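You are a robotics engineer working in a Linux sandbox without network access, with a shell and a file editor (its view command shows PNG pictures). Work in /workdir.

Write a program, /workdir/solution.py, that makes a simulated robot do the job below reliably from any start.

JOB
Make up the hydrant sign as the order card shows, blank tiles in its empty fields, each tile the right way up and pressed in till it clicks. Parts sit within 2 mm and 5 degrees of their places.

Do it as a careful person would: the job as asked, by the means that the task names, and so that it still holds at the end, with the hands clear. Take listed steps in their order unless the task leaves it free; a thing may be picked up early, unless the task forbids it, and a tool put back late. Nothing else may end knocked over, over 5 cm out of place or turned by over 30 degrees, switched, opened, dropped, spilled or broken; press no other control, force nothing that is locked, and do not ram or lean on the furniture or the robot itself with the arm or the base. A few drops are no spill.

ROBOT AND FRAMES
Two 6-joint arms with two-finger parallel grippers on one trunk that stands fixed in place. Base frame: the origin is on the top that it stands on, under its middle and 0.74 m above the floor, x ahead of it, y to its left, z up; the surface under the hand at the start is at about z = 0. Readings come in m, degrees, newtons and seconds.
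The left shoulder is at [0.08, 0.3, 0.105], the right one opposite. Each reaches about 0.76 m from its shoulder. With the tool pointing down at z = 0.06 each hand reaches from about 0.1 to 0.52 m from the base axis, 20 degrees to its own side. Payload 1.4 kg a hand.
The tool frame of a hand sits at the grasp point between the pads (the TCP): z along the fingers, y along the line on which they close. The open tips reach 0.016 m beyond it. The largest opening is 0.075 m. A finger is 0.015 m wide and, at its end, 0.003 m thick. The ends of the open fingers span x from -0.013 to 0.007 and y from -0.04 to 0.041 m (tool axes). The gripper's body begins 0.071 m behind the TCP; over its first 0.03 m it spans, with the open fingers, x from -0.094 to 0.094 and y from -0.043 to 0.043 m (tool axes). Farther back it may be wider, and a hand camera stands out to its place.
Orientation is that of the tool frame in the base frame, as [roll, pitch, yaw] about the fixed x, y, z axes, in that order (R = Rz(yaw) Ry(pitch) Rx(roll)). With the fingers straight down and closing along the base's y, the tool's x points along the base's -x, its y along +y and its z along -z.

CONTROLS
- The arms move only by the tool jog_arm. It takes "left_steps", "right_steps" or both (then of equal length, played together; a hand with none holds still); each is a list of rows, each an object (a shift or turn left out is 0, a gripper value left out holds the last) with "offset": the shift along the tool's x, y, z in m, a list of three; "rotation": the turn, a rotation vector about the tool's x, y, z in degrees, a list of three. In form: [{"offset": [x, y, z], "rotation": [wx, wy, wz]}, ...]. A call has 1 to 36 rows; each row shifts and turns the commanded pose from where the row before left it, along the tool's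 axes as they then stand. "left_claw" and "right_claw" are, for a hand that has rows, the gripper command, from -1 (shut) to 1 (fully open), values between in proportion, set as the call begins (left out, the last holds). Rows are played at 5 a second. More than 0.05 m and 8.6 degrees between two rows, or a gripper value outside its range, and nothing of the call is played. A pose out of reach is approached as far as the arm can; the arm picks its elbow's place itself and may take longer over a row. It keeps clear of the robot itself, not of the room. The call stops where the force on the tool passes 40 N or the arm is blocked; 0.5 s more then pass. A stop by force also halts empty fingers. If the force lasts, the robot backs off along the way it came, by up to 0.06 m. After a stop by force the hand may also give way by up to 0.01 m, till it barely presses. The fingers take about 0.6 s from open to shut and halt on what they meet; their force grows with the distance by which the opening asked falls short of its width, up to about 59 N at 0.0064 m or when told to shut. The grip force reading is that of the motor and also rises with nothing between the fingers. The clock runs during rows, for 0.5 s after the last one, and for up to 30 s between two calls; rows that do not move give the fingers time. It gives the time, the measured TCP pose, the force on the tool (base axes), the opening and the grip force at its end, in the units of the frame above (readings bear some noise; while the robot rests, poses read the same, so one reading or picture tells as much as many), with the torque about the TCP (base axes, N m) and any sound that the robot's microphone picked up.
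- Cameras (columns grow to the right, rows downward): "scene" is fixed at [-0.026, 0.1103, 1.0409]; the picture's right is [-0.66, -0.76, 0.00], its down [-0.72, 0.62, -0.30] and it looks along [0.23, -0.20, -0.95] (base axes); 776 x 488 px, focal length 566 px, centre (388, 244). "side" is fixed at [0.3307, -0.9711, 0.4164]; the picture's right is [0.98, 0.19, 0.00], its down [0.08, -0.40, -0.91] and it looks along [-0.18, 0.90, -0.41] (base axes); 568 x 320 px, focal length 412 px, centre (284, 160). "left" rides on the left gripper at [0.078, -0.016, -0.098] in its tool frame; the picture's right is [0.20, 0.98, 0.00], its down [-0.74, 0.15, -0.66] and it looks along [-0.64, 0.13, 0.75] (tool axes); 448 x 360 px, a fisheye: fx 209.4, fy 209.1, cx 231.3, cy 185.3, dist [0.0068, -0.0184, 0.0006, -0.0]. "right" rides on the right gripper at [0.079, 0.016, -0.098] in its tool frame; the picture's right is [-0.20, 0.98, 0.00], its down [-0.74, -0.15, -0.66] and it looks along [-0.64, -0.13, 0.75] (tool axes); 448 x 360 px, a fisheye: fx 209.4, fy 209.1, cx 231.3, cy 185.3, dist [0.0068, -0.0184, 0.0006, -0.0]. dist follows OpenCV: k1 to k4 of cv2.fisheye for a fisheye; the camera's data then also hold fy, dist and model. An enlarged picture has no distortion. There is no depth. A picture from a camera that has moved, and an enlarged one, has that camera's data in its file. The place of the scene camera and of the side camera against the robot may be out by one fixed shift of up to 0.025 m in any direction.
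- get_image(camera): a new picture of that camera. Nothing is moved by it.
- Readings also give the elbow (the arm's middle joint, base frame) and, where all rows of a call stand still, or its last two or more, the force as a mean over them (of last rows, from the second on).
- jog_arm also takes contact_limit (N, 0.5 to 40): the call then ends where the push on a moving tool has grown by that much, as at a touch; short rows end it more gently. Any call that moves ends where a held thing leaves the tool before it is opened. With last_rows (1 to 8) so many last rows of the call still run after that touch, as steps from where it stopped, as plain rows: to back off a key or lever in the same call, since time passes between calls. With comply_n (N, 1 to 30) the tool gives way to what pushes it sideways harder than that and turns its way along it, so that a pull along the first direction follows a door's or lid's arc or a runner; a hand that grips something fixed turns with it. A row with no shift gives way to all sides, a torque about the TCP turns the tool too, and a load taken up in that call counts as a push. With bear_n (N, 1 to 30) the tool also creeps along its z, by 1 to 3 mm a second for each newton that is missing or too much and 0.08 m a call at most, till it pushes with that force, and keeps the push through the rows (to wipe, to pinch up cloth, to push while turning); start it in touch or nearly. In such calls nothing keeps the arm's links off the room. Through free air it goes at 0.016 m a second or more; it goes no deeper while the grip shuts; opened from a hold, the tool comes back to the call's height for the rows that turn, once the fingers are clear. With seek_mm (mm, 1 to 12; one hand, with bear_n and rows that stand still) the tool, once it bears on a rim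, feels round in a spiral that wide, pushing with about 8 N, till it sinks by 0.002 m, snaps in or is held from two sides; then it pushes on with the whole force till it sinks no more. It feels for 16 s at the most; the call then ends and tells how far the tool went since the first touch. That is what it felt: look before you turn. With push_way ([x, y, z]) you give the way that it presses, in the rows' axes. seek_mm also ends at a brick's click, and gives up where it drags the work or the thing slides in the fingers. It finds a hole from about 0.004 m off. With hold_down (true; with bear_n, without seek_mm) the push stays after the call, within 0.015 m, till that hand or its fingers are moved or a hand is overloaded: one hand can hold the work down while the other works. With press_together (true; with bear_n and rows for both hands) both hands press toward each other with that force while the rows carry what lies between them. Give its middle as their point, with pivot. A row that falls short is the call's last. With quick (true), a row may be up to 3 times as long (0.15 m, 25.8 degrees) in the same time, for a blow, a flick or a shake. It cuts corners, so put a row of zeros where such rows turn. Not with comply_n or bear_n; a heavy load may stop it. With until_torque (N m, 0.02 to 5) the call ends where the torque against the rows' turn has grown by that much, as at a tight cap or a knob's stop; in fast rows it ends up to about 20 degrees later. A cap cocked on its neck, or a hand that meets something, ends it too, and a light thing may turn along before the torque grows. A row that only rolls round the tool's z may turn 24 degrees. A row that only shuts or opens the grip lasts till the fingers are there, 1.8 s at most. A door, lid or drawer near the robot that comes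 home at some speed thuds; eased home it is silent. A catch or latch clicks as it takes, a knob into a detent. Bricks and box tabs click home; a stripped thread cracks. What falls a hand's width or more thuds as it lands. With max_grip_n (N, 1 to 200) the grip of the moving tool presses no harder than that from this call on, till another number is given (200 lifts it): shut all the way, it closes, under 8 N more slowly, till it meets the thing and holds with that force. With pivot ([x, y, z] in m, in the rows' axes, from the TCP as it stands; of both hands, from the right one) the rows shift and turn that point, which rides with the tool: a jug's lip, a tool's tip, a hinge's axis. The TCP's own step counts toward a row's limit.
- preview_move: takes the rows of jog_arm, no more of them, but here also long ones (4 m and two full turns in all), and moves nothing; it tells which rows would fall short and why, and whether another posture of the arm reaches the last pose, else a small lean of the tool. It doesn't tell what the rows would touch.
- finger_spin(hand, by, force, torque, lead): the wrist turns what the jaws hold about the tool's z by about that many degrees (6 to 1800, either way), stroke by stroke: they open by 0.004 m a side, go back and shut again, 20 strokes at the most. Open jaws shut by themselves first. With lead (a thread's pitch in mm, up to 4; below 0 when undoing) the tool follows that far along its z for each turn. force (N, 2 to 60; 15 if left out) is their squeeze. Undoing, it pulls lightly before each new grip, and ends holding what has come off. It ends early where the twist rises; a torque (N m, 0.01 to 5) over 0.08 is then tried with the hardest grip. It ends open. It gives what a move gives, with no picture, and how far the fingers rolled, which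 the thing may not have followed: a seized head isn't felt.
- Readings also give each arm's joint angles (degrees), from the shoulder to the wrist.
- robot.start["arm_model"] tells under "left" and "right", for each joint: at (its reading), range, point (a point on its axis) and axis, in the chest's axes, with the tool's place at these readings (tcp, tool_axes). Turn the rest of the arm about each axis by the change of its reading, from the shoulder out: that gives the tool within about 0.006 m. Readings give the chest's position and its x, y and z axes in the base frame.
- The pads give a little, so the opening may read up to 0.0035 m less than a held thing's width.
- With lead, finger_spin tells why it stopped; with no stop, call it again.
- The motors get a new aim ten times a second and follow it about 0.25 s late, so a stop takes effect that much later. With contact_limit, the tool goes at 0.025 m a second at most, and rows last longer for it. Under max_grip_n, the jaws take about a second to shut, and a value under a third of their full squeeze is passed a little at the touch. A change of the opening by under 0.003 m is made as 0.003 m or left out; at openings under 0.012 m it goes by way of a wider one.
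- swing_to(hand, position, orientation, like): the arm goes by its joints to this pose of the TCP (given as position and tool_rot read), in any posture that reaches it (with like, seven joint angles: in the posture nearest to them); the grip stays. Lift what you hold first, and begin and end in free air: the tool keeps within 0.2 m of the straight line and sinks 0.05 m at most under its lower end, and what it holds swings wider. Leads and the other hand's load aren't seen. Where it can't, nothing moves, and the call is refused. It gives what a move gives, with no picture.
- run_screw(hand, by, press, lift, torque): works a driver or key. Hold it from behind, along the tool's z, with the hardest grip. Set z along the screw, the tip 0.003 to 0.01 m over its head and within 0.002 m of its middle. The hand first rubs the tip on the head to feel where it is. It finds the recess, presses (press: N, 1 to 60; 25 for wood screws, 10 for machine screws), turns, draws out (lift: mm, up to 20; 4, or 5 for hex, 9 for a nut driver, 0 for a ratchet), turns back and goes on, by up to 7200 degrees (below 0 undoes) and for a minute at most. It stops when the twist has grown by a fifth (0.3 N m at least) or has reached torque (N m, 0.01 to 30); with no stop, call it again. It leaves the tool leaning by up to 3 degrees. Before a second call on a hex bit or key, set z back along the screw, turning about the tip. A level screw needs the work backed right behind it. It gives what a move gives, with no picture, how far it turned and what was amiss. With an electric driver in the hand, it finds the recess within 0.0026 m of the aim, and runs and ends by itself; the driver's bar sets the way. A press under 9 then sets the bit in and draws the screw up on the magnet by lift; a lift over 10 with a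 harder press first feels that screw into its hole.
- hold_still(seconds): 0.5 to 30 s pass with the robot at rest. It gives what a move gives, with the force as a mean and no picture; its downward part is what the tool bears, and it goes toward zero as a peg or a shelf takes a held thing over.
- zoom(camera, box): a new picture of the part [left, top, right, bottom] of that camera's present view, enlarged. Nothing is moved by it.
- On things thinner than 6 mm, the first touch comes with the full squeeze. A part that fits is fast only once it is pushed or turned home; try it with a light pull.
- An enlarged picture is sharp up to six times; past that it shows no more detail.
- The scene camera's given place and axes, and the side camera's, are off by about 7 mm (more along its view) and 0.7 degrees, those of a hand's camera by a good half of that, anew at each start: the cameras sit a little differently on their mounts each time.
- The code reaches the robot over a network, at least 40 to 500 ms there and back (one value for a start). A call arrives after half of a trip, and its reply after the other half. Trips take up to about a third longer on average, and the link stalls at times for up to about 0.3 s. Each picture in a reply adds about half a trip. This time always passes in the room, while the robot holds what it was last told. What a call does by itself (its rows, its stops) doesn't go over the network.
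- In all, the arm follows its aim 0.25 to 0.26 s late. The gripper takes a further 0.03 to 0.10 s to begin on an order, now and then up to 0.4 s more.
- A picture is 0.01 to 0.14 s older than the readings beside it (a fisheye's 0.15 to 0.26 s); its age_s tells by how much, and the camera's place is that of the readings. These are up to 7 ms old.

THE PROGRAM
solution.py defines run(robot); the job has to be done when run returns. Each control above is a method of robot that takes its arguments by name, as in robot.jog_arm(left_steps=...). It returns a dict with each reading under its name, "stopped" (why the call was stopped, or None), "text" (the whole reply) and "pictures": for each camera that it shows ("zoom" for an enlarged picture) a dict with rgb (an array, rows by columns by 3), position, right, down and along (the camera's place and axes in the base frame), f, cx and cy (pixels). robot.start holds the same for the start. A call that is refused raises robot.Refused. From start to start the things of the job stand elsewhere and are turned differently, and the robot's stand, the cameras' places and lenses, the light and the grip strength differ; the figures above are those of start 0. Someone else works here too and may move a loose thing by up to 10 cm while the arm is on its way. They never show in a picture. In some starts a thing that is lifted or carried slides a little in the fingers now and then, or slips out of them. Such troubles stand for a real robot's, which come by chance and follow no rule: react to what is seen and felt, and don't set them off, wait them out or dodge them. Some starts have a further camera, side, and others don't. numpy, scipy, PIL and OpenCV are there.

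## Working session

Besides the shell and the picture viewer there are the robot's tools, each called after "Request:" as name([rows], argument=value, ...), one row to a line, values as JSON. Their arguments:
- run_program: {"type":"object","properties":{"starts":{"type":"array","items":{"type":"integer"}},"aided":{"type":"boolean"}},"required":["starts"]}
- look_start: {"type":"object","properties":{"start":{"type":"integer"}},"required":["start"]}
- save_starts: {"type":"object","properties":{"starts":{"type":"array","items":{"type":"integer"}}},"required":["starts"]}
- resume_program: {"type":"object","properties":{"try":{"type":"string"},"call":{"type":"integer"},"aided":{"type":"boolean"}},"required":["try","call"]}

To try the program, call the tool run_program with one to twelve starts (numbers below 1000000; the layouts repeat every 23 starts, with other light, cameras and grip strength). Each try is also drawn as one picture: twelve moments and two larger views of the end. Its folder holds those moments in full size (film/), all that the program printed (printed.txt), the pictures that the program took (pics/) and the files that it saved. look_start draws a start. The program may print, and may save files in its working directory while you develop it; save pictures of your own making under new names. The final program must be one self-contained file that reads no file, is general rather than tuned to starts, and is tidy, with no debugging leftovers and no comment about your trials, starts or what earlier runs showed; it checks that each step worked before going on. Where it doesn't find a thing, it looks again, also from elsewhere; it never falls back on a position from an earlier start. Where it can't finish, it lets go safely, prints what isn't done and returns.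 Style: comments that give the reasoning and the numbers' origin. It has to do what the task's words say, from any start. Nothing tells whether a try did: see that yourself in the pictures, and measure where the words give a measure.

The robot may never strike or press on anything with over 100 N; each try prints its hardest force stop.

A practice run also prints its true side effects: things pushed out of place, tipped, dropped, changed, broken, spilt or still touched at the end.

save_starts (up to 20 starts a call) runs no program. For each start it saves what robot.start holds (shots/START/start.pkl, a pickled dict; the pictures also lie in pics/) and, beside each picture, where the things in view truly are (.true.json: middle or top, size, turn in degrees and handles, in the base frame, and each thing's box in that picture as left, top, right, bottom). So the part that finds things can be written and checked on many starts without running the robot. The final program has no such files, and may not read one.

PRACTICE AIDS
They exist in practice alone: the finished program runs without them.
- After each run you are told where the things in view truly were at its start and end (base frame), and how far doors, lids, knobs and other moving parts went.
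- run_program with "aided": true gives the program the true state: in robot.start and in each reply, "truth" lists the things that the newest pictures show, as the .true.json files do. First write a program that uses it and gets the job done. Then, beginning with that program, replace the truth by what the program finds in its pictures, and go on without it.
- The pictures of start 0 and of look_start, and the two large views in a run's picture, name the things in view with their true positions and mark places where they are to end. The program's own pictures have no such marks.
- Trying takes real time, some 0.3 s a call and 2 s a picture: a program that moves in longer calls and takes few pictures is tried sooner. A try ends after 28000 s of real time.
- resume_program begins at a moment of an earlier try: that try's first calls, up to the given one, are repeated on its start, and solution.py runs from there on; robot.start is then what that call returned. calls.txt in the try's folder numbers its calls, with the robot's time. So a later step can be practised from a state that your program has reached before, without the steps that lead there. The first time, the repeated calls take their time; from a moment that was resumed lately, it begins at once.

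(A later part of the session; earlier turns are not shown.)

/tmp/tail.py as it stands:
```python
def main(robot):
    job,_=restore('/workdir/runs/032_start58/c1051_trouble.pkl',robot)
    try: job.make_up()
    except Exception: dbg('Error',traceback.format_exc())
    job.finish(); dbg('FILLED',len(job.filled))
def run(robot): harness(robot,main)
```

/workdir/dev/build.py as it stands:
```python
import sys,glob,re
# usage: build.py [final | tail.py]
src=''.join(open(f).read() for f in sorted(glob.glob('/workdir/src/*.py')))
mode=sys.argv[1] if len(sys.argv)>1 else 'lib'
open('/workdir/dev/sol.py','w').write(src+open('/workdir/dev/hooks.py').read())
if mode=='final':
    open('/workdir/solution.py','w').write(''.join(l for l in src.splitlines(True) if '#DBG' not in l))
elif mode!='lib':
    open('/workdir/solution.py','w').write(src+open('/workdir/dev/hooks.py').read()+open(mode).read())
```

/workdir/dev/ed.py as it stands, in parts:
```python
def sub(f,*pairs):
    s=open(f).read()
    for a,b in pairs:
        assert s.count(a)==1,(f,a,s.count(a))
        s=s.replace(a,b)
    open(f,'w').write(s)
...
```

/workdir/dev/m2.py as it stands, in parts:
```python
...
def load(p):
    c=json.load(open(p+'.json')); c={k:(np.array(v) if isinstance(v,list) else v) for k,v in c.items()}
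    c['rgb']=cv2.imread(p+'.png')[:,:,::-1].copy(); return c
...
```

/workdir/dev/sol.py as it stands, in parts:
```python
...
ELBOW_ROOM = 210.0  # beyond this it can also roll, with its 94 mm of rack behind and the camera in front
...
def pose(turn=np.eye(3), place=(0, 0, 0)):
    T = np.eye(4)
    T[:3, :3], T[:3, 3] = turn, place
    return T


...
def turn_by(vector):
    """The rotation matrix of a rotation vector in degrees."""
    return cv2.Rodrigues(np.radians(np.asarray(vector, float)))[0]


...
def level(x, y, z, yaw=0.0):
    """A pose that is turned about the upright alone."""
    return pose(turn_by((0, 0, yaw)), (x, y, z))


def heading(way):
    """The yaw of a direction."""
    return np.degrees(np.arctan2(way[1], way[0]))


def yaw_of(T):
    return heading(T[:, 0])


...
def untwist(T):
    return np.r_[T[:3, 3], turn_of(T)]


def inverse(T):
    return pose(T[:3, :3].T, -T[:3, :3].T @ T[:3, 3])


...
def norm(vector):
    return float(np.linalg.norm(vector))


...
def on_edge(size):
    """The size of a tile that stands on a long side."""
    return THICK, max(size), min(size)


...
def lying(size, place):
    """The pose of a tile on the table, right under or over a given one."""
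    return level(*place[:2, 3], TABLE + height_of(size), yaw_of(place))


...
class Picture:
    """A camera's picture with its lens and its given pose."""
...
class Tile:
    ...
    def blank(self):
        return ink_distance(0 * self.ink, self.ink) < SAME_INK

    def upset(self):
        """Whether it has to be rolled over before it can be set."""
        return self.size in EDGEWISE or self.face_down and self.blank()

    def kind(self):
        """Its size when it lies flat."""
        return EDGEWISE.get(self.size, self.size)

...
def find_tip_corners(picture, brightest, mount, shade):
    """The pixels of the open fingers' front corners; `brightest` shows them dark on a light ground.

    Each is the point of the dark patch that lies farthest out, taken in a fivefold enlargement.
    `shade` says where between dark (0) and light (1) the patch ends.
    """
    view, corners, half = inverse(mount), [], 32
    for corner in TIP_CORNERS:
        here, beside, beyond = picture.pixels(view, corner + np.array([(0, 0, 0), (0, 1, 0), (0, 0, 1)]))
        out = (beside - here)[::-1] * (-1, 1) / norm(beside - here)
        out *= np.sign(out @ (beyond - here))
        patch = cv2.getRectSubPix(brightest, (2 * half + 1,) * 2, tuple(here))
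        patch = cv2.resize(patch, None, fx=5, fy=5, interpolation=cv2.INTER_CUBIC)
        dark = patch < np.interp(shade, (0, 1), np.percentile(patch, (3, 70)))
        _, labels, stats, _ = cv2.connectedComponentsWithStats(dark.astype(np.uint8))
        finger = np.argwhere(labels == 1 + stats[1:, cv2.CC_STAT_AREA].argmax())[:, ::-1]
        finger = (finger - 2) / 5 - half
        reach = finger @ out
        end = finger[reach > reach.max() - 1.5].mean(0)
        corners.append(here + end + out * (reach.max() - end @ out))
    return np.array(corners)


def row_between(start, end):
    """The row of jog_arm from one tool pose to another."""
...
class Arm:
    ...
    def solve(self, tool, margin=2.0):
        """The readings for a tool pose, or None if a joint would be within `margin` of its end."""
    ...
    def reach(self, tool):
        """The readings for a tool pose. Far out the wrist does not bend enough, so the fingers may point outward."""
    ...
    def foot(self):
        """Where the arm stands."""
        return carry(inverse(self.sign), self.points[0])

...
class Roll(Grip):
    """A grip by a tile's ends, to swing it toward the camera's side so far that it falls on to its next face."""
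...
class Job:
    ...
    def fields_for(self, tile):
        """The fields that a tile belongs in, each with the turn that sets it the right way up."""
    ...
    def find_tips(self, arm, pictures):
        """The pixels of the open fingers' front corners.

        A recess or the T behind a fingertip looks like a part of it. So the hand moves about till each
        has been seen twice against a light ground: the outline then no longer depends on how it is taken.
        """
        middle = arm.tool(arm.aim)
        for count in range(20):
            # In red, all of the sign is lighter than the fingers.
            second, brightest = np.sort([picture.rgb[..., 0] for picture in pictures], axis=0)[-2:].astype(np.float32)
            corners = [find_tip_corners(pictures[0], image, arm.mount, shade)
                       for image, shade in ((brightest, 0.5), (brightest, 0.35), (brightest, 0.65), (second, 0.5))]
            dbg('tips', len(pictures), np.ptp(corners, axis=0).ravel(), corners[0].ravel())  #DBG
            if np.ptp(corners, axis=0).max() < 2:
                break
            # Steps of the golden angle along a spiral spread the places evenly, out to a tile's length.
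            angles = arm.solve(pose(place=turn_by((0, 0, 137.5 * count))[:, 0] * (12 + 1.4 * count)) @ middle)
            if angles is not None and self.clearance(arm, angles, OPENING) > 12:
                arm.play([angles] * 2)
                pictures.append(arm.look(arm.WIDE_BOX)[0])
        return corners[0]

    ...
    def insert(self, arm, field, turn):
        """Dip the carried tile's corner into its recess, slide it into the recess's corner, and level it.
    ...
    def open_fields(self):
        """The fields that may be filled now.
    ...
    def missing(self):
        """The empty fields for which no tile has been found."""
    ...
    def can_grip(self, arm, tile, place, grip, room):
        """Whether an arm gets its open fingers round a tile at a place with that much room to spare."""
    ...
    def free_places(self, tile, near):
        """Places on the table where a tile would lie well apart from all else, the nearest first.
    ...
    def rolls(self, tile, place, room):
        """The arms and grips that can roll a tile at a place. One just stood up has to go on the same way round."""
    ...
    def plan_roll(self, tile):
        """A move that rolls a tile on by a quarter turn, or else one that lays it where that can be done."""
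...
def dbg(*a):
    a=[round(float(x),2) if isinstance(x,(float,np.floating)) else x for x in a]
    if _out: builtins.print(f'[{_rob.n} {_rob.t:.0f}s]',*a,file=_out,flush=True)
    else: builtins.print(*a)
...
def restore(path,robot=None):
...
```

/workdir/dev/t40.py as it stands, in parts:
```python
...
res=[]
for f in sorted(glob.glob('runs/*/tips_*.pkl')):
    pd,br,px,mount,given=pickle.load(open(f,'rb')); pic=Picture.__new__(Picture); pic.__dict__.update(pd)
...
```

```bash
cd /workdir; python3 - <<'EOF'
import sys; sys.path.insert(0,'dev')
from ed import *
sub('src/30_arm.py',
('''    """The pixels of the open fingers' front corners; `brightest` shows them dark on a light ground.

    Each is the point of the dark patch that lies farthest out, taken in a fivefold enlargement.
    `shade` says where between dark (0) and light (1) the patch ends.
    """
    view, corners, half = inverse(mount), [], 32
''','''    """The pixels of the open fingers' front corners, and whether nothing dark adjoins them in `brightest`.

    Each is the point of a dark patch that lies farthest out, taken in a fivefold enlargement. `shade` says where
    between dark (0) and light (1) the patch ends. A finger's end is a wedge, which fills its convex hull but for
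    the grain of its outline, a twentieth.
    """
    view, corners, bare, half = inverse(mount), [], True, 32
'''),
('''        corners.append(here + end + out * (reach.max() - end @ out))
    return np.array(corners)
''','''        corners.append(here + end + out * (reach.max() - end @ out))
        wedge = finger[np.linalg.norm(finger - end, axis=1) < 18].astype(np.float32)
        bare &= len(wedge) / 25 > 0.95 * cv2.contourArea(cv2.convexHull(wedge))
    return np.array(corners), bare
'''))
sub('src/40_job.py',
('''            corners = [find_tip_corners(pictures[0], image, arm.mount, shade)
                       for image, shade in ((brightest, 0.5), (brightest, 0.35), (brightest, 0.65), (second, 0.5))]
            dbg('tips', len(pictures), np.ptp(corners, axis=0).ravel(), corners[0].ravel())  #DBG
            if np.ptp(corners, axis=0).max() < 2:
                break
            # Steps of the golden angle along a spiral spread the places evenly, out to a tile's length.
            angles = arm.solve(pose(place=turn_by((0, 0, 137.5 * count))[:, 0] * (12 + 1.4 * count)) @ middle)
''','''            takes = (brightest, 0.5), (brightest, 0.35), (brightest, 0.65), (second, 0.5)
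            corners, bare = zip(*(find_tip_corners(pictures[0], image, arm.mount, shade) for image, shade in takes))
            dbg('tips', len(pictures), np.ptp(corners, axis=0).ravel(), corners[0].ravel(), bare)  #DBG
            if bare[0] and np.ptp(corners, axis=0).max() < 2:
                break
            # Steps of the golden angle along a spiral spread the places evenly, from half a recess's length on.
            angles = arm.solve(pose(place=turn_by((0, 0, 137.5 * count))[:, 0] * (20 + 1.5 * count)) @ middle)
'''))
EOF
python3 dev/build.py lib
cat > dev/t41.py <<'EOF'
from sol import *
import glob
bad=[];n=0
for f in sorted(glob.glob('runs/*/tips_*.pkl')):
    pd,br,px,mount,given=pickle.load(open(f,'rb')); pic=Picture.__new__(Picture); pic.__dict__.update(pd)
    c,b=find_tip_corners(pic,br,mount,0.5); n+=1
    if not b: bad.append(f[5:-4].replace('start','').replace('tips_',''))
print(n,len(bad),bad)
EOF
python3 dev/t41.py; ls runs/035_start63/c*; grep -E "PLAN|TROUBLE|SABO|survey" runs/035_start63/out.txt | cut -c1-170 | sed -n '20,60p'
```

```text
126 19 ['017_5/left', '020_0/left', '022_27/left', '022_28/left', '022_30/left', '022_30/right', '022_31/right', '022_32/left', '022_33/left', '023_19/right', '024_0/left', '026_10/left', '026_20/left', '026_9/left', '027_3/left', '027_4/right', '027_5/right', '028_49/left', '035_67/right']
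runs/035_start63/c0135_prep.pkl
runs/035_start63/c0167_set1.pkl
runs/035_start63/c0221_set2.pkl
runs/035_start63/c0235_trouble.pkl
runs/035_start63/c0301_set3.pkl
runs/035_start63/c0331_set4.pkl
runs/035_start63/c0362_set5.pkl
runs/035_start63/c0379_trouble.pkl
runs/035_start63/c0485_set6.pkl
runs/035_start63/c0596_set7.pkl
runs/035_start63/c0634_set8.pkl
runs/035_start63/c0664_set9.pkl
runs/035_start63/c0696_set10.pkl
runs/035_start63/c0726_set11.pkl
runs/035_start63/c0781_set12.pkl
runs/035_start63/calls.txt
[428 636s] PLAN left (25.0, 38.0) [-188.71  122.67   -7.3     0.      0.     24.63] 270 [ -0.  -0. -90.] [  39.01 -147.65   -7.3     0.      0.      0.  ]
[448 668s] PLAN right (25.0, 38.0) [-118.31 -144.88   -7.3     0.      0.      0.12] 0 [0. 0. 0.] (12, 0)
[485 732s] PLAN right (25.0, 38.0) [182.16  74.31  -7.3    0.     0.    15.31] 0 [0. 0. 0.] [-101.29 -165.46   -7.3     0.      0.      0.  ]
[504 767s] PLAN right (50.0, 24.0) [265.31  63.19  -7.3    0.    -0.    90.41] 180 [  0.   0. 180.] [262.43  68.87  -7.3    0.     0.     0.  ]
[521 792s] PLAN right (50.0, 24.0) [263.76  66.69  -7.3    0.     0.     0.22] 270 [ -0.  -0. -90.] [262.43  68.87  -7.3    0.     0.    90.  ]
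[538 817s] PLAN right (12.0, 38.0) [ 359.66 -137.27   -7.3     0.     -0.      4.96] 180 [  0.   0. 180.] [380.22 -72.99  -7.3    0.     0.   180.  ]
[563 859s] PLAN right (12.0, 38.0) [380.28 -73.77  -7.3    0.     0.   179.8 ] 0 [0. 0. 0.] (15, 0)
[596 915s] PLAN left (25.0, 38.0) [-255.36   47.41   -7.3     0.     -0.    152.35] 0 [0. 0. 0.] (14, 180)
[634 973s] PLAN left (25.0, 38.0) [-205.53   61.24   -7.3     0.     -0.      2.96] 180 [  0.   0. 180.] (16, 0)
[664 1020s] PLAN left (25.0, 38.0) [-167.45   -0.26   -7.3     0.      0.     10.68] 180 [  0.   0. 180.] (13, 0)
[696 1069s] PLAN left (25.0, 38.0) [-101.84 -165.66   -7.3     0.      0.      0.12] 180 [  0.   0. 180.] (2, 0)
[726 1119s] PLAN left (25.0, 38.0) [-191.33 -162.99   -7.3     0.      0.     16.89] 180 [  0.   0. 180.] [-140.97 -144.83   -7.3     0.      0.      0.  ]
[728 1121s] PLAN left (25.0, 38.0) [-191.33 -162.99   -7.3     0.      0.     16.89] 90 [ 0.  0. 90.] [-140.97 -144.83   -7.3     0.      0.      0.  ]
[746 1155s] PLAN right (25.0, 38.0) [-138.99 -145.71   -7.3     0.      0.      0.18] 0 [0. 0. 0.] (3, 0)
[781 1225s] PLAN right (25.0, 38.0) [ 185.11 -198.46   -7.3    -0.     -0.    155.26] 90 [ 0.  0. 90.] [-101.29 -165.46   -7.3     0.      0.      0.  ]
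[783 1228s] PLAN right (25.0, 38.0) [ 185.11 -198.46   -7.3    -0.     -0.    155.26] 90 [-17.26  17.26  88.79] [-101.29 -165.46   -7.3     0.      0.      0.  ]
[784 1228s] PLAN right (25.0, 38.0) [ 185.11 -198.46   -7.3    -0.     -0.    155.26] 270 [ 17.26  17.26 -88.79] [-101.29 -165.46   -7.3     0.      0.      0.  ]
[785 1228s] PLAN right (25.0, 38.0) [ 185.11 -198.46   -7.3    -0.     -0.    155.26] 90 [  0.   0. 105.] [-101.29 -165.46   -7.3     0.      0.      0.  ]
[791 1237s] PLAN right (25.0, 38.0) [ 184.99 -199.96   -7.3     0.      0.    154.92] 90 [-20.13  15.44 103.54] [-101.29 -165.46   -7.3     0.      0.      0.  ]
[792 1237s] PLAN right (25.0, 38.0) [ 184.99 -199.96   -7.3     0.      0.    154.92] 90 [ 11.77 -11.77  89.44] [-101.29 -165.46   -7.3     0.      0.    135.  ]
[793 1237s] PLAN right (25.0, 38.0) [ 184.99 -199.96   -7.3     0.      0.    154.92] 180 [  0.   0. 165.] [-101.29 -165.46   -7.3     0.      0.    180.  ]
[794 1237s] PLAN right (25.0, 38.0) [ 184.99 -199.96   -7.3     0.      0.    154.92] 180 [ 21.55  -2.84 163.69] [-101.29 -165.46   -7.3     0.      0.     45.  ]
[795 1237s] PLAN right (25.0, 38.0) [ 184.99 -199.96   -7.3     0.      0.    154.92] 180 [-31.53   4.15 162.19] [-101.29 -165.46   -7.3     0.      0.    180.  ]
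[796 1237s] PLAN right (25.0, 38.0) [ 184.99 -199.96   -7.3     0.      0.    154.92] 90 [ 13.73 -10.54 104.32] [-101.29 -165.46   -7.3     0.      0.    135.  ]
[817 1268s] PLAN right (50.0, 24.0) [262.14  67.25  -7.3    0.     0.    89.73] 180 [  0.   0. 180.] [262.43  68.87  -7.3    0.     0.     0.  ]
[837 1296s] PLAN right (50.0, 24.0) [263.46  66.78  -7.3    0.     0.     0.02] 270 [ -0.  -0. -90.] [262.43  68.87  -7.3    0.     0.    90.  ]
[854 1320s] PLAN right (50.0, 24.0) [261.24  66.5   -7.3    0.     0.    89.84] 180 [  0.   0. 180.] [262.43  68.87  -7.3    0.     0.     0.  ]
[874 1348s] PLAN right (50.0, 24.0) [263.64  65.56  -7.3    0.     0.     0.23] 270 [ -0.  -0. -90.] [262.43  68.87  -7.3    0.     0.    90.  ]
[891 1372s] PLAN right (50.0, 24.0) [261.9   66.01  -7.3    0.     0.    89.74] 180 [  0.   0. 180.] [262.43  68.87  -7.3    0.     0.     0.  ]
[908 1396s] PLAN right (50.0, 24.0) [262.97  66.78  -7.3    0.     0.     0.33] 270 [ -0.  -0. -90.] [262.43  68.87  -7.3    0.     0.    90.  ]
[925 1420s] PLAN right (50.0, 24.0) [262.01  67.41  -7.3    0.     0.    89.83] 180 [  0.   0. 180.] [262.43  68.87  -7.3    0.     0.     0.  ]
[942 1445s] PLAN right (50.0, 24.0) [263.39  66.55  -7.3    0.     0.     0.23] 270 [ -0.  -0. -90.] [262.43  68.87  -7.3    0.     0.    90.  ]
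[959 1470s] PLAN right (50.0, 24.0) [261.89  67.44  -7.3    0.     0.    89.83] 180 [  0.   0. 180.] [262.43  68.87  -7.3    0.     0.     0.  ]
[979 1497s] PLAN right (50.0, 24.0) [263.47  66.3   -7.3    0.     0.     0.14] 270 [ -0.  -0. -90.] [262.43  68.87  -7.3    0.     0.    90.  ]
[996 1522s] PLAN right (50.0, 24.0) [262.12  67.04  -7.3    0.     0.    89.83] 180 [  0.   0. 180.] [262.43  68.87  -7.3    0.     0.     0.  ]
[1013 1547s] PLAN right (50.0, 24.0) [263.65  66.37  -7.3    0.     0.     0.22] 270 [ -0.  -0. -90.] [262.43  68.87  -7.3    0.     0.    90.  ]
[1030 1571s] PLAN right (50.0, 24.0) [261.64  67.51  -7.3    0.     0.    89.74] 180 [  0.   0. 180.] [262.43  68.87  -7.3    0.     0.     0.  ]
[1047 1595s] PLAN right (50.0, 24.0) [263.16  66.57  -7.3    0.     0.     0.23] 270 [ -0.  -0. -90.] [262.43  68.87  -7.3    0.     0.    90.  ]
[1064 1620s] PLAN right (50.0, 24.0) [262.47  67.38  -7.3    0.     0.    89.72] 180 [  0.   0. 180.] [262.43  68.87  -7.3    0.     0.     0.  ]
[1090 1653s] PLAN right (50.0, 24.0) [263.19  65.63  -7.3    0.     0.     0.23] 270 [ -0.  -0. -90.] [262.43  68.87  -7.3    0.     0.    90.  ]
[1107 1677s] PLAN right (50.0, 24.0) [261.96  67.11  -7.3    0.     0.    89.83] 180 [  0.   0. 180.] [262.43  68.87  -7.3    0.     0.     0.  ]
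```

```bash
cd /workdir; cat dev/hooks.py | sed -n 1,200p | grep -n "def restore" -A28; cat > dev/t42.py <<'EOF'
from sol import *
import time
job=restore('runs/035_start63/c0781_set12.pkl',None)
t=[t for t in job.loose if t.upset()][0]
print(t.size,untwist(t.place),t.face_down,[ (a.name,a.foot().round()) for a in job.arms], [(o.size,o.place[:2,3].round()) for o in job.loose])
onward = Roll(on_edge(t.kind()), 0)
for arm,grip in job.rolls(t,t.place,1):
    n=[0,0,0,0]
    for aside, spot in product((0, 30, -30, 60, -60, 90, -90), job.free_places(t, t.place[:3, 3])):
        inward = arm.foot()[:2] - spot
        place = level(*spot, 0, heading(inward) + aside)
        swung = grip.swung(lying(t.size, place @ level(0, 0, 0, -grip.yaw)))
        n[0]+=1
        if norm(inward) > ELBOW_ROOM + 50:
            a=job.can_grip(arm, t, swung, grip, 8); b=job.can_grip(arm, t, lying(onward.size, place), onward, 8)
            n[1]+=a; n[2]+=b; n[3]+=a and b
    print(arm.name,grip.yaw,n)
print(len(job.free_places(t, t.place[:3, 3])))
EOF
time python3 dev/t42.py
```

```text
53:def restore(path,robot=None):
54-    d=pickle.load(open(path,'rb')); job=_obj(Job,d['job']); job.robot=robot; job.arms=[]
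55-    for a in d['arms']:
56-        a=_obj(Arm,a); a.robot=robot; a.lens=_obj(Picture,a.lens)
57-        if a.tips is not None: a.tips=(_obj(Picture,a.tips[0]),a.tips[1])
58-        job.arms.append(a)
59-    job.working=None if d['working'] is None else job.arms[d['working']]
60-    job.scene=_obj(Picture,d['scene']); job.loose=[_obj(Tile,t) for t in d['loose']]
61-    if job.__dict__.get('before'): job.before=_obj(Picture,job.before)
62-    job.last=_obj(Tile,job.last) if job.__dict__.get('last') else None
63-    for k,v in dict(patches=[],lost=[],swung=None,strokes=0).items(): job.__dict__.setdefault(k,v)
64-    for k,v in dict(doubts=0,visited=False,refusals=0,face_down=False).items(): setattr(Tile,k,v)
65-    if job.__dict__.get('carried'): job.carried=(_obj(Tile,job.carried[0]),job.carried[1],_obj(Grip,job.carried[2]))
66-    if robot is not None: robot.n=d['n']
67-    return job,d['more']Traceback (most recent call last):
  File "/workdir/dev/t42.py", line 4, in <module>
    t=[t for t in job.loose if t.upset()][0]
                  ^^^^^^^^^
AttributeError: 'tuple' object has no attribute 'loose'

real	0m0.409s
user	0m0.583s
sys	0m0.028s
```

```bash
cd /workdir; sed -i "s/^job=restore(\(.*\))$/job=restore(\1)[0]/" dev/t42.py; time python3 dev/t42.py
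```

```text
Traceback (most recent call last):
  File "/workdir/dev/t42.py", line 4, in <module>
    t=[t for t in job.loose if t.upset()][0]
      ~~~~~~~~~~~~~~~~~~~~~~~~~~~~~~~~~~~^^^
IndexError: list index out of range

real	0m0.386s
user	0m0.540s
sys	0m0.045s
```

```bash
cd /workdir; cat > /tmp/x.py <<'EOF'
import sys; sys.path.insert(0,'dev')
from sol import *
job=restore('runs/035_start63/c0781_set12.pkl',None)[0]
print(job.filled, job.open_fields(), job.missing())
for t in job.loose: print(t.size,untwist(t.place).round(),t.face_down,t.doubts,t.refusals,t.visited,job.fields_for(t), t.upset(), t.blank())
print(job.reached.get(4)); print([(a.name,a.foot().round()) for a in job.arms]); print([(a.name,T[:2,3].round(),round(yaw_of(T))) for a,T in job.failed] if job.failed and hasattr(job.failed[0][0],'name') else job.failed)
EOF
python3 /tmp/x.py; sed -n '/^\[817 /,/^\[856 /p' runs/035_start63/out.txt | grep -vE "creep|nearmoved" | cut -c1-200 | head -30; grep -n -iE "sab|upset" runs/035_start63/out.txt | head; cat dev/xupset.py | head -60
```

```text
{1, 2, 3, 6, 7, 8, 11, 12, 13, 14, 15, 16} [0, 4, 5, 10] set()
(25.0, 38.0) [ 185. -198.   -7.   -0.   -0.  155.] False 0 0 False [(0, 0), (0, 180)] False False
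(25.0, 38.0) [ 221. -131.   -7.   -0.   -0.  167.] False 0 0 False [(1, 180), (5, 180)] False False
(25.0, 38.0) [ -40. -146.   -7.    0.    0.    0.] False 0 0 True [(9, 0), (9, 180), (10, 0), (10, 180), (12, 0), (12, 180), (13, 0), (13, 180)] False True
(25.0, 38.0) [  39. -146.   -7.    0.    0.   -0.] False 0 0 True [(9, 0), (9, 180), (10, 0), (10, 180), (12, 0), (12, 180), (13, 0), (13, 180)] False True
(50.0, 24.0) [262.  67.  -7.   0.   0.  90.] False 0 0 True [(4, 0)] False False
(0, [('right', 0, (1, 1)), ('right', 0, (1, -1)), ('right', 0, (-1, 1)), ('right', 0, (-1, -1))])
[('left', array([-323., -252.,   51.])), ('right', array([ 278., -262.,   48.]))]
[]
[817 1268s] PLAN right (50.0, 24.0) [262.14  67.25  -7.3    0.     0.    89.73] 180 [  0.   0. 180.] [262.43  68.87  -7.3    0.     0.     0.  ]
[822 1274s] seen 1.0 [-0.82 -1.56 -1.79 -0.    0.   -0.22] (50.0, 24.0) rise 0.0
[826 1278s] near 0.0 1.0 place [262.84  66.75 -10.11   0.01  -0.04  89.58] off [ 0.2  -2.03  2.17 -0.22 -0.1  -0.19]
[829 1281s] near -0.65 1.0 place [261.52  66.76  -9.82   0.03  -0.08  89.76] off [ 0.05 -0.71  0.55  0.17 -0.07 -0.15]
[834 1292s] put [ 1.03 -2.09 -3.38 -0.55 -0.49  0.02] [0.03 0.49 4.24]
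[837 1296s] PLAN right (50.0, 24.0) [263.46  66.78  -7.3    0.     0.     0.02] 270 [ -0.  -0. -90.] [262.43  68.87  -7.3    0.     0.    90.  ]
[842 1302s] seen 1.0 [-0.72 -0.31 -1.84  0.03  0.    0.82] (50.0, 24.0) rise 0.05
[846 1305s] near 0.0 1.0 place [262.09  67.26  -9.82   0.13  -0.01   0.95] off [-0.27  0.19  1.4   0.43 -0.07 -0.19]
[851 1316s] put [-2.37  1.19 -2.58  0.54  0.56 -0.16] [ 0.04 -0.12  3.46]
[854 1320s] PLAN right (50.0, 24.0) [261.24  66.5   -7.3    0.     0.    89.84] 180 [  0.   0. 180.] [262.43  68.87  -7.3    0.     0.     0.  ]
[859 1326s] seen 1.0 [-0.76 -1.6  -1.85 -0.    0.   -0.89] (50.0, 24.0) rise -0.03
[863 1330s] near 0.0 1.0 place [262.19  66.24  -9.9    0.01  -0.03  89.09] off [-0.27 -0.65  1.42  0.15 -0.11  0.02]
[866 1332s] near -0.42 1.0 place [261.3   66.08  -9.84   0.03  -0.07  89.22] off [-0.63 -1.56  0.07 -0.19  0.13 -0.22]
[871 1344s] put [ 1.21 -3.31 -3.28 -0.66 -0.68  0.22] [0.07 0.16 2.9 ]
[874 1348s] PLAN right (50.0, 24.0) [263.64  65.56  -7.3    0.     0.     0.23] 270 [ -0.  -0. -90.] [262.43  68.87  -7.3    0.     0.    90.  ]
[879 1353s] seen 1.0 [-0.55 -0.29 -1.88  0.03  0.    0.79] (50.0, 24.0) rise 0.05
[883 1357s] near 0.0 1.0 place [262.48  65.76  -9.55   0.12  -0.02   1.07] off [-0.01  0.45  1.76  0.38 -0.03 -0.02]
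[888 1368s] put [-2.86  0.53 -2.43  0.6   0.46 -0.27] [-0.01 -0.34  3.57]
[891 1372s] PLAN right (50.0, 24.0) [261.9   66.01  -7.3    0.     0.    89.74] 180 [  0.   0. 180.] [262.43  68.87  -7.3    0.     0.     0.  ]
[896 1378s] seen 1.0 [-0.77 -1.77 -1.97 -0.   -0.   -0.5 ] (50.0, 24.0) rise -0.03
[900 1381s] near 0.0 1.0 place [263.1   65.43  -9.9    0.01  -0.03  89.35] off [-0.42 -0.19  0.32  0.05  0.14 -0.21]
[905 1392s] put [ 0.54 -2.09 -3.37 -0.56 -0.39  0.32] [-0.12 -0.37  3.52]
[908 1396s] PLAN right (50.0, 24.0) [262.97  66.78  -7.3    0.     0.     0.33] 270 [ -0.  -0. -90.] [262.43  68.87  -7.3    0.     0.    90.  ]
[913 1402s] seen 1.0 [-1.36  0.27 -1.75  0.03  0.    0.87] (50.0, 24.0) rise 0.05
[917 1406s] near 0.0 1.0 place [260.98  67.25  -9.84   0.11  -0.01   1.21] off [0.08 0.2  1.57 0.2  0.   0.15]
[922 1416s] put [-1.46  0.42 -3.52  0.38  0.46 -0.17] [-0.24  0.07  3.63]
[925 1420s] PLAN right (50.0, 24.0) [262.01  67.41  -7.3    0.     0.    89.83] 180 [  0.   0. 180.] [262.43  68.87  -7.3    0.     0.     0.  ]
[930 1426s] seen 1.0 [-1.04 -1.63 -1.88 -0.    0.   -0.74] (50.0, 24.0) rise -0.03
[934 1430s] near 0.0 1.0 place [262.81  66.73  -9.91   0.02  -0.05  89.19] off [-0.75 -1.9   0.4  -0.18  0.15 -0.17]
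[939 1441s] put [ 0.96 -2.32 -3.35 -0.66 -0.4   0.23] [-0.31  0.53  4.55]
import os
PLANS=[['wide','edge'],['narrow','heap'],['number','edge'],['number','heap'],['narrow','edge'],['blank','sign']]
_plan=Job.plan; _step=Job.step; _bring=Job.bring; _todo=[]
def _kind(t):
    return 'narrow' if t.size==NARROW else 'number' if t.size==NUMBER else 'blank' if t.blank() else 'wide'
def step(self,arm,tile,grip,goal):
    if isinstance(goal,tuple) and _kind(tile) in _todo and (len(self.filled)>=8 or _kind(tile) in('narrow','number')):
        move=self.plan_roll(tile)
        if move:
            r=_step(self,*move)
            if self.swung is not None:
                _todo.remove(_kind(tile)); dbg('TESTROLL',_kind(tile)); self.lost.append(self.swung[:2,3]); self.swung=None
                raise Trouble('test slip')
            return r
    return _step(self,arm,tile,grip,goal)
def bring(self,arm,place):
    kinds=[k for k in _todo if k in('heap','edge','sign')]
    if kinds and rectangle_distance(place[:3,3],SIGN)<0 and len(self.filled)>=5:
        rng=np.random.default_rng(int(abs(place[0,3]*7+self.robot.t*10))); k=kinds[0]; held=self.carried[1]
        for _ in range(200):
            yaw=level(0,0,0,rng.uniform(0,360))
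            if k=='heap': tool=shift(*self.loose[rng.integers(len(self.loose))].place[:2,3]+rng.uniform(-9,9,2))@yaw@inverse(held)
            elif k=='edge': tool=shift(rng.choice((-1,1))*rng.uniform(140,152),rng.uniform(-80,40))@yaw@inverse(held)@pose(turn_by((0,rng.uniform(0,35),0)))
            else: tool=shift(rng.uniform(-90,90),rng.uniform(-80,0),22)@yaw@inverse(held)@pose(turn_by((0,50,0)))
            tool=arm.lifted(tool); a=arm.solve(tool,5)
            if a is not None and arm.radius(tool)>250 and self.clearance(arm,a,50)>8: break
        _todo.remove(k)
        self.travel(arm,a); dbg('TESTDROP',k,self.carried[0].size,untwist(tool@held))
        arm.wait(3,arm.opening()+12); arm.wait(4,0); self.check_hold(arm)
    _bring(self,arm,place)
Job.step=step; Job.bring=bring
_run=run
def main(robot):
    for i in range(99):
        try: os.close(os.open('/tmp/sab_%d'%i,os.O_CREAT|os.O_EXCL)); break
        except FileExistsError: pass
    _todo.extend(PLANS[i%len(PLANS)]); dbg('TESTPLAN',_todo)
    _run(robot)
def run(robot): harness(robot,main)
```

```bash
cd /workdir; cat > /tmp/x.py <<'EOF'
import sys; sys.path.insert(0,'dev')
from sol import *
job=restore('runs/035_start63/c0781_set12.pkl',None)[0]
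t=job.loose[-1]; t.face_down=True
for yaw in (90,0.2):
    t.place=lying(t.size,level(262,67,0,yaw))
    m=job.plan_roll(t); print(yaw, m[0].name, type(m[2]).__name__, untwist(m[3]).round(), [(a.name,g.yaw) for a,g in job.rolls(t,t.place,1)])
EOF
python3 /tmp/x.py
```

```text
90 right Roll [ 262.   29.    3.   -3.  111. -138.] [('right', 90), ('right', 270)]
0.2 right Grip [262.  69.  -7.   0.   0.  90.] []
```

```bash
cd /workdir; python3 dev/build.py dev/xall.py; cat dev/xall.py
```

```text
main=run
def run(robot): harness(robot,main)
```

Request:
run_program(starts=[67,101,102,103,104,105])

```text
start 67: the program ran to its end; ended at 1229 s after 847 calls; force stops 0; side effects: none; picture: runs/036_start67/film.png
truly, at the start (base frame, m): letter tile middle [0.125, -0.161, 0.005], turned 145.0 degrees; digit tile middle [0.33, 0.33, 0.005], turned -67.0 degrees; digit tile middle [0.389, -0.245, 0.005], turned 39.0 degrees; digit tile middle [0.137, 0.084, 0.005], turned -98.0 degrees; number tile middle [0.406, -0.321, 0.005], turned -39.0 degrees; digit tile middle [0.222, -0.272, 0.005], turned -92.0 degrees; digit tile middle [0.274, 0.164, 0.005], turned -78.0 degrees; comma tile middle [0.173, 0.283, 0.005], turned -70.0 degrees; digit tile middle [0.326, -0.26, 0.005], turned -108.0 degrees; blank tile middle [0.312, -0.203, 0.005], turned -102.0 degrees; blank tile middle [0.298, 0.277, 0.005], turned -74.0 degrees; narrow blank tile middle [0.059, -0.171, 0.005], turned -44.0 degrees; blank tile middle [0.138, 0.197, 0.005], turned -60.0 degrees; blank tile middle [0.376, 0.245, 0.005], turned -98.0 degrees; digit tile middle [0.202, 0.189, 0.005], turned -94.0 degrees; comma tile middle [0.208, -0.341, 0.005], turned -53.0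 degrees
truly, at the end (base frame, m): letter tile middle [0.374, 0.067, 0.017], turned -90.0 degrees; digit tile middle [0.374, 0.03, 0.017], turned -90.0 degrees; digit tile middle [0.389, -0.245, 0.005], turned 39.0 degrees; digit tile middle [0.137, 0.084, 0.005], turned -98.0 degrees; number tile middle [0.378, -0.092, 0.017], turned -90.0 degrees; digit tile middle [0.315, 0.069, 0.017], turned -90.0 degrees; digit tile middle [0.315, 0.041, 0.017], turned -91.0 degrees; comma tile middle [0.315, 0.02, 0.017], turned -91.0 degrees; digit tile middle [0.315, -0.001, 0.017], turned -90.0 degrees; blank tile middle [0.315, -0.067, 0.017], turned 90.0 degrees; blank tile middle [0.315, -0.109, 0.017], turned -90.0 degrees; narrow blank tile middle [0.315, -0.088, 0.017], turned -90.0 degrees; blank tile middle [0.263, 0.015, 0.017], turned 90.0 degrees; blank tile middle [0.315, -0.039, 0.017], turned 90.0 degrees; digit tile middle [0.263, -0.013, 0.017], turned -90.0 degrees; comma tile middle [0.263, -0.034, 0.017], turned -89.0 degrees
Stopped: no tile for an open field is in reach.
Not done: these fields, counted in reading order, are not as the card shows: 3, 4.

start 101: the program ran to its end; ended at 1216 s after 796 calls; force stops 0; side effects: none; picture: runs/036_start101/film.png
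truly, at the start (base frame, m): letter tile middle [0.143, -0.093, 0.005], turned -52.0 degrees; digit tile middle [0.269, 0.428, 0.005], turned -90.0 degrees; digit tile middle [0.369, -0.163, 0.005], turned -75.0 degrees; digit tile middle [0.113, 0.136, 0.005], turned -101.0 degrees; number tile middle [0.37, -0.248, 0.005], turned -79.0 degrees; digit tile middle [0.218, -0.185, 0.005], turned 68.0 degrees; digit tile middle [0.261, 0.273, 0.005], turned -89.0 degrees; comma tile middle [0.345, 0.264, 0.005], turned -122.0 degrees; digit tile middle [0.286, -0.169, 0.005], turned -109.0 degrees; blank tile middle [0.329, -0.102, 0.005], turned -90.0 degrees; blank tile middle [0.41, 0.318, 0.005], turned -85.0 degrees; narrow blank tile middle [0.125, 0.002, 0.005], turned -72.0 degrees; blank tile middle [0.166, 0.238, 0.005], turned -90.0 degrees; blank tile middle [0.442, 0.381, 0.005], turned -93.0 degrees; digit tile middle [0.315, 0.351, 0.005], turned -87.0 degrees; comma tile middle [0.148, -0.179, 0.005], turned 163.0 degrees
truly, at the end (base frame, m): letter tile middle [0.374, 0.167, 0.017], turned -90.0 degrees; digit tile middle [0.315, 0.168, 0.017], turned -90.0 degrees; digit tile middle [0.374, 0.102, 0.017], turned -90.0 degrees; digit tile middle [0.374, 0.075, 0.017], turned -90.0 degrees; number tile middle [0.378, 0.008, 0.017], turned -90.0 degrees; digit tile middle [0.374, 0.13, 0.017], turned -90.0 degrees; digit tile middle [0.315, 0.141, 0.017], turned -90.0 degrees; comma tile middle [0.315, 0.12, 0.017], turned -90.0 degrees; digit tile middle [0.315, 0.099, 0.017], turned -90.0 degrees; blank tile middle [0.263, 0.115, 0.017], turned 90.0 degrees; blank tile middle [0.315, 0.061, 0.017], turned 90.0 degrees; narrow blank tile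 middle [0.315, 0.012, 0.017], turned -90.0 degrees; blank tile middle [0.315, 0.033, 0.017], turned -90.0 degrees; blank tile middle [0.315, -0.008, 0.017], turned -90.0 degrees; digit tile middle [0.263, 0.087, 0.017], turned -90.0 degrees; comma tile middle [0.263, 0.066, 0.017], turned -90.0 degrees
Done: every tile has snapped in, and the sign reads as the card does.

start 102: the program ran to its end; ended at 1218 s after 800 calls; force stops 0; side effects: none; picture: runs/036_start102/film.png
truly, at the start (base frame, m): letter tile middle [0.116, -0.136, 0.005], turned -67.0 degrees; digit tile middle [0.325, 0.332, 0.005], turned -72.0 degrees; digit tile middle [0.39, -0.162, 0.005], turned -143.0 degrees; digit tile middle [0.162, 0.197, 0.005], turned -58.0 degrees; number tile middle [0.439, -0.238, 0.005], turned 47.0 degrees; digit tile middle [0.38, -0.348, 0.005], turned 147.0 degrees; digit tile middle [0.438, 0.225, 0.005], turned -88.0 degrees; comma tile middle [0.263, 0.339, 0.005], turned 108.0 degrees; digit tile middle [0.197, -0.227, 0.005], turned -54.0 degrees; blank tile middle [0.325, -0.191, 0.005], turned -77.0 degrees; blank tile middle [0.496, 0.266, 0.005], turned -105.0 degrees; narrow blank tile middle [0.166, 0.001, 0.005], turned 118.0 degrees; blank tile middle [0.302, 0.227, 0.005], turned -106.0 degrees; blank tile middle [0.45, 0.339, 0.005], turned -77.0 degrees; digit tile middle [0.354, 0.277, 0.005], turned -94.0 degrees; comma tile middle [0.257, -0.267, 0.005], turned 179.0 degrees
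truly, at the end (base frame, m): letter tile middle [0.374, 0.116, 0.017], turned -90.0 degrees; digit tile middle [0.374, 0.08, 0.017], turned -90.0 degrees; digit tile middle [0.374, 0.052, 0.017], turned -90.0 degrees; digit tile middle [0.374, 0.025, 0.017], turned -90.0 degrees; number tile middle [0.378, -0.042, 0.017], turned -90.0 degrees; digit tile middle [0.315, 0.119, 0.017], turned -90.0 degrees; digit tile middle [0.315, 0.091, 0.017], turned -90.0 degrees; comma tile middle [0.315, 0.07, 0.017], turned -90.0 degrees; digit tile middle [0.315, 0.049, 0.017], turned -90.0 degrees; blank tile middle [0.315, -0.059, 0.017], turned -90.0 degrees; blank tile middle [0.263, 0.065, 0.017], turned 90.0 degrees; narrow blank tile middle [0.315, -0.038, 0.017], turned 90.0 degrees; blank tile middle [0.315, -0.017, 0.017], turned -90.0 degrees; blank tile middle [0.315, 0.011, 0.017], turned 90.0 degrees; digit tile middle [0.263, 0.037, 0.017], turned -89.0 degrees; comma tile middle [0.263, 0.016, 0.017], turned -91.0 degrees
Done: every tile has snapped in, and the sign reads as the card does.

start 103: the program ran to its end; ended at 1502 s after 869 calls; force stops 0; side effects: none; picture: runs/036_start103/film.png
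truly, at the start (base frame, m): letter tile middle [0.215, -0.181, 0.005], turned 66.0 degrees; digit tile middle [0.319, 0.399, 0.005], turned -81.0 degrees; digit tile middle [0.371, -0.109, 0.005], turned -60.0 degrees; digit tile middle [0.169, 0.158, 0.005], turned -93.0 degrees; number tile middle [0.46, -0.22, 0.005], turned 18.0 degrees; digit tile middle [0.383, -0.251, 0.005], turned -89.0 degrees; digit tile middle [0.272, 0.273, 0.005], turned -56.0 degrees; comma tile middle [0.202, 0.403, 0.005], turned -51.0 degrees; digit tile middle [0.329, -0.186, 0.005], turned -102.0 degrees; blank tile middle [0.28, -0.118, 0.005], turned -76.0 degrees; blank tile middle [0.39, 0.333, 0.005], turned -113.0 degrees; narrow blank tile middle [0.108, -0.003, 0.005], turned 145.0 degrees; blank tile middle [0.126, 0.22, 0.005], turned -90.0 degrees; blank tile middle [0.479, 0.306, 0.005], turned -66.0 degrees; digit tile middle [0.266, 0.343, 0.005], turned -83.0 degrees; comma tile middle [0.294, -0.305, 0.005], turned -73.0 degrees
truly, at the end (base frame, m): letter tile middle [0.374, 0.166, 0.017], turned -90.0 degrees; digit tile middle [0.315, 0.168, 0.017], turned -90.0 degrees; digit tile middle [0.374, 0.102, 0.017], turned -90.0 degrees; digit tile middle [0.374, 0.075, 0.017], turned -90.0 degrees; number tile middle [0.378, 0.008, 0.017], turned -90.0 degrees; digit tile middle [0.374, 0.13, 0.017], turned -90.0 degrees; digit tile middle [0.315, 0.141, 0.017], turned -90.0 degrees; comma tile middle [0.315, 0.12, 0.017], turned -90.0 degrees; digit tile middle [0.315, 0.099, 0.017], turned -90.0 degrees; blank tile middle [0.315, 0.061, 0.017], turned -89.0 degrees; blank tile middle [0.315, 0.033, 0.017], turned -89.0 degrees; narrow blank tile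 middle [0.315, 0.012, 0.017], turned 90.0 degrees; blank tile middle [0.263, 0.115, 0.017], turned -89.0 degrees; blank tile middle [0.315, -0.008, 0.017], turned 90.0 degrees; digit tile middle [0.263, 0.087, 0.017], turned -90.0 degrees; comma tile middle [0.263, 0.066, 0.017], turned -90.0 degrees
Done: every tile has snapped in, and the sign reads as the card does.

start 104: the program ran to its end; ended at 1359 s after 845 calls; force stops 0; side effects: none; picture: runs/036_start104/film.png
truly, at the start (base frame, m): letter tile middle [0.206, -0.347, 0.005], turned -112.0 degrees; digit tile middle [0.313, 0.263, 0.005], turned -62.0 degrees; digit tile middle [0.383, -0.277, 0.005], turned -92.0 degrees; digit tile middle [0.118, 0.023, 0.005], turned -109.0 degrees; number tile middle [0.451, -0.403, 0.005], turned 114.0 degrees; digit tile middle [0.386, -0.349, 0.005], turned -160.0 degrees; digit tile middle [0.258, 0.127, 0.005], turned -80.0 degrees; comma tile middle [0.236, 0.178, 0.005], turned -90.0 degrees; digit tile middle [0.285, -0.313, 0.005], turned -92.0 degrees; blank tile middle [0.291, -0.254, 0.005], turned -84.0 degrees; blank tile middle [0.392, 0.178, 0.005], turned -78.0 degrees; narrow blank tile middle [0.212, -0.28, 0.005], turned 117.0 degrees; blank tile middle [0.168, 0.187, 0.005], turned -97.0 degrees; blank tile middle [0.455, 0.215, 0.005], turned -102.0 degrees; digit tile middle [0.185, 0.127, 0.005], turned -100.0 degrees; comma tile middle [0.24, -0.48, 0.005], turned 136.0 degrees
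truly, at the end (base frame, m): letter tile middle [0.374, 0.016, 0.017], turned 90.0 degrees; digit tile middle [0.374, -0.02, 0.017], turned -91.0 degrees; digit tile middle [0.374, -0.048, 0.017], turned -90.0 degrees; digit tile middle [0.374, -0.075, 0.017], turned -90.0 degrees; number tile middle [0.378, -0.142, 0.017], turned -90.0 degrees; digit tile middle [0.315, 0.018, 0.017], turned -90.0 degrees; digit tile middle [0.315, -0.009, 0.017], turned -90.0 degrees; comma tile middle [0.315, -0.03, 0.017], turned -91.0 degrees; digit tile middle [0.315, -0.051, 0.017], turned -90.0 degrees; blank tile middle [0.315, -0.117, 0.017], turned -89.0 degrees; blank tile middle [0.315, -0.089, 0.017], turned -90.0 degrees; narrow blank tile middle [0.315, -0.138, 0.017], turned 90.0 degrees; blank tile middle [0.315, -0.159, 0.017], turned 90.0 degrees; blank tile middle [0.263, -0.035, 0.017], turned 89.0 degrees; digit tile middle [0.263, -0.063, 0.017], turned -91.0 degrees; comma tile middle [0.263, -0.084, 0.017], turned -90.0 degrees
Done: every tile has snapped in, and the sign reads as the card does.

start 105: the program ran to its end; ended at 1443 s after 945 calls; force stops 0; side effects: none; picture: runs/036_start105/film.png
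truly, at the start (base frame, m): letter tile middle [0.231, -0.372, 0.005], turned -98.0 degrees; digit tile middle [0.231, 0.182, 0.005], turned -88.0 degrees; digit tile middle [0.39, -0.321, 0.005], turned -85.0 degrees; digit tile middle [0.256, 0.069, 0.005], turned -91.0 degrees; number tile middle [0.415, -0.402, 0.005], turned -147.0 degrees; digit tile middle [0.319, -0.506, 0.005], turned -179.0 degrees; digit tile middle [0.321, 0.056, 0.005], turned 147.0 degrees; comma tile middle [0.257, 0.249, 0.005], turned -7.0 degrees; digit tile middle [0.323, -0.366, 0.005], turned -89.0 degrees; blank tile middle [0.311, -0.31, 0.005], turned -72.0 degrees; blank tile middle [0.291, 0.178, 0.005], turned -85.0 degrees; narrow blank tile middle [0.122, -0.245, 0.005], turned 69.0 degrees; blank tile middle [0.256, 0.122, 0.005], turned -82.0 degrees; blank tile middle [0.389, 0.212, 0.005], turned -99.0 degrees; digit tile middle [0.411, 0.154, 0.005], turned -95.0 degrees; comma tile middle [0.131, -0.486, 0.005], turned -50.0 degrees
truly, at the end (base frame, m): letter tile middle [0.374, -0.034, 0.017], turned -90.0 degrees; digit tile middle [0.315, -0.032, 0.017], turned -91.0 degrees; digit tile middle [0.374, -0.098, 0.017], turned -90.0 degrees; digit tile middle [0.374, -0.125, 0.017], turned -90.0 degrees; number tile middle [0.378, -0.192, 0.017], turned -90.0 degrees; digit tile middle [0.374, -0.071, 0.017], turned -90.0 degrees; digit tile middle [0.315, -0.059, 0.017], turned -90.0 degrees; comma tile middle [0.315, -0.08, 0.017], turned -90.0 degrees; digit tile middle [0.315, -0.101, 0.017], turned -90.0 degrees; blank tile middle [0.263, -0.085, 0.017], turned -90.0 degrees; blank tile middle [0.315, -0.139, 0.017], turned -90.0 degrees; narrow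 blank tile middle [0.315, -0.188, 0.017], turned -90.0 degrees; blank tile middle [0.315, -0.167, 0.017], turned -90.0 degrees; blank tile middle [0.315, -0.208, 0.017], turned 90.0 degrees; digit tile middle [0.263, -0.113, 0.017], turned -90.0 degrees; comma tile middle [0.263, -0.134, 0.017], turned -90.0 degrees
Done: every tile has snapped in, and the sign reads as the card does.
```

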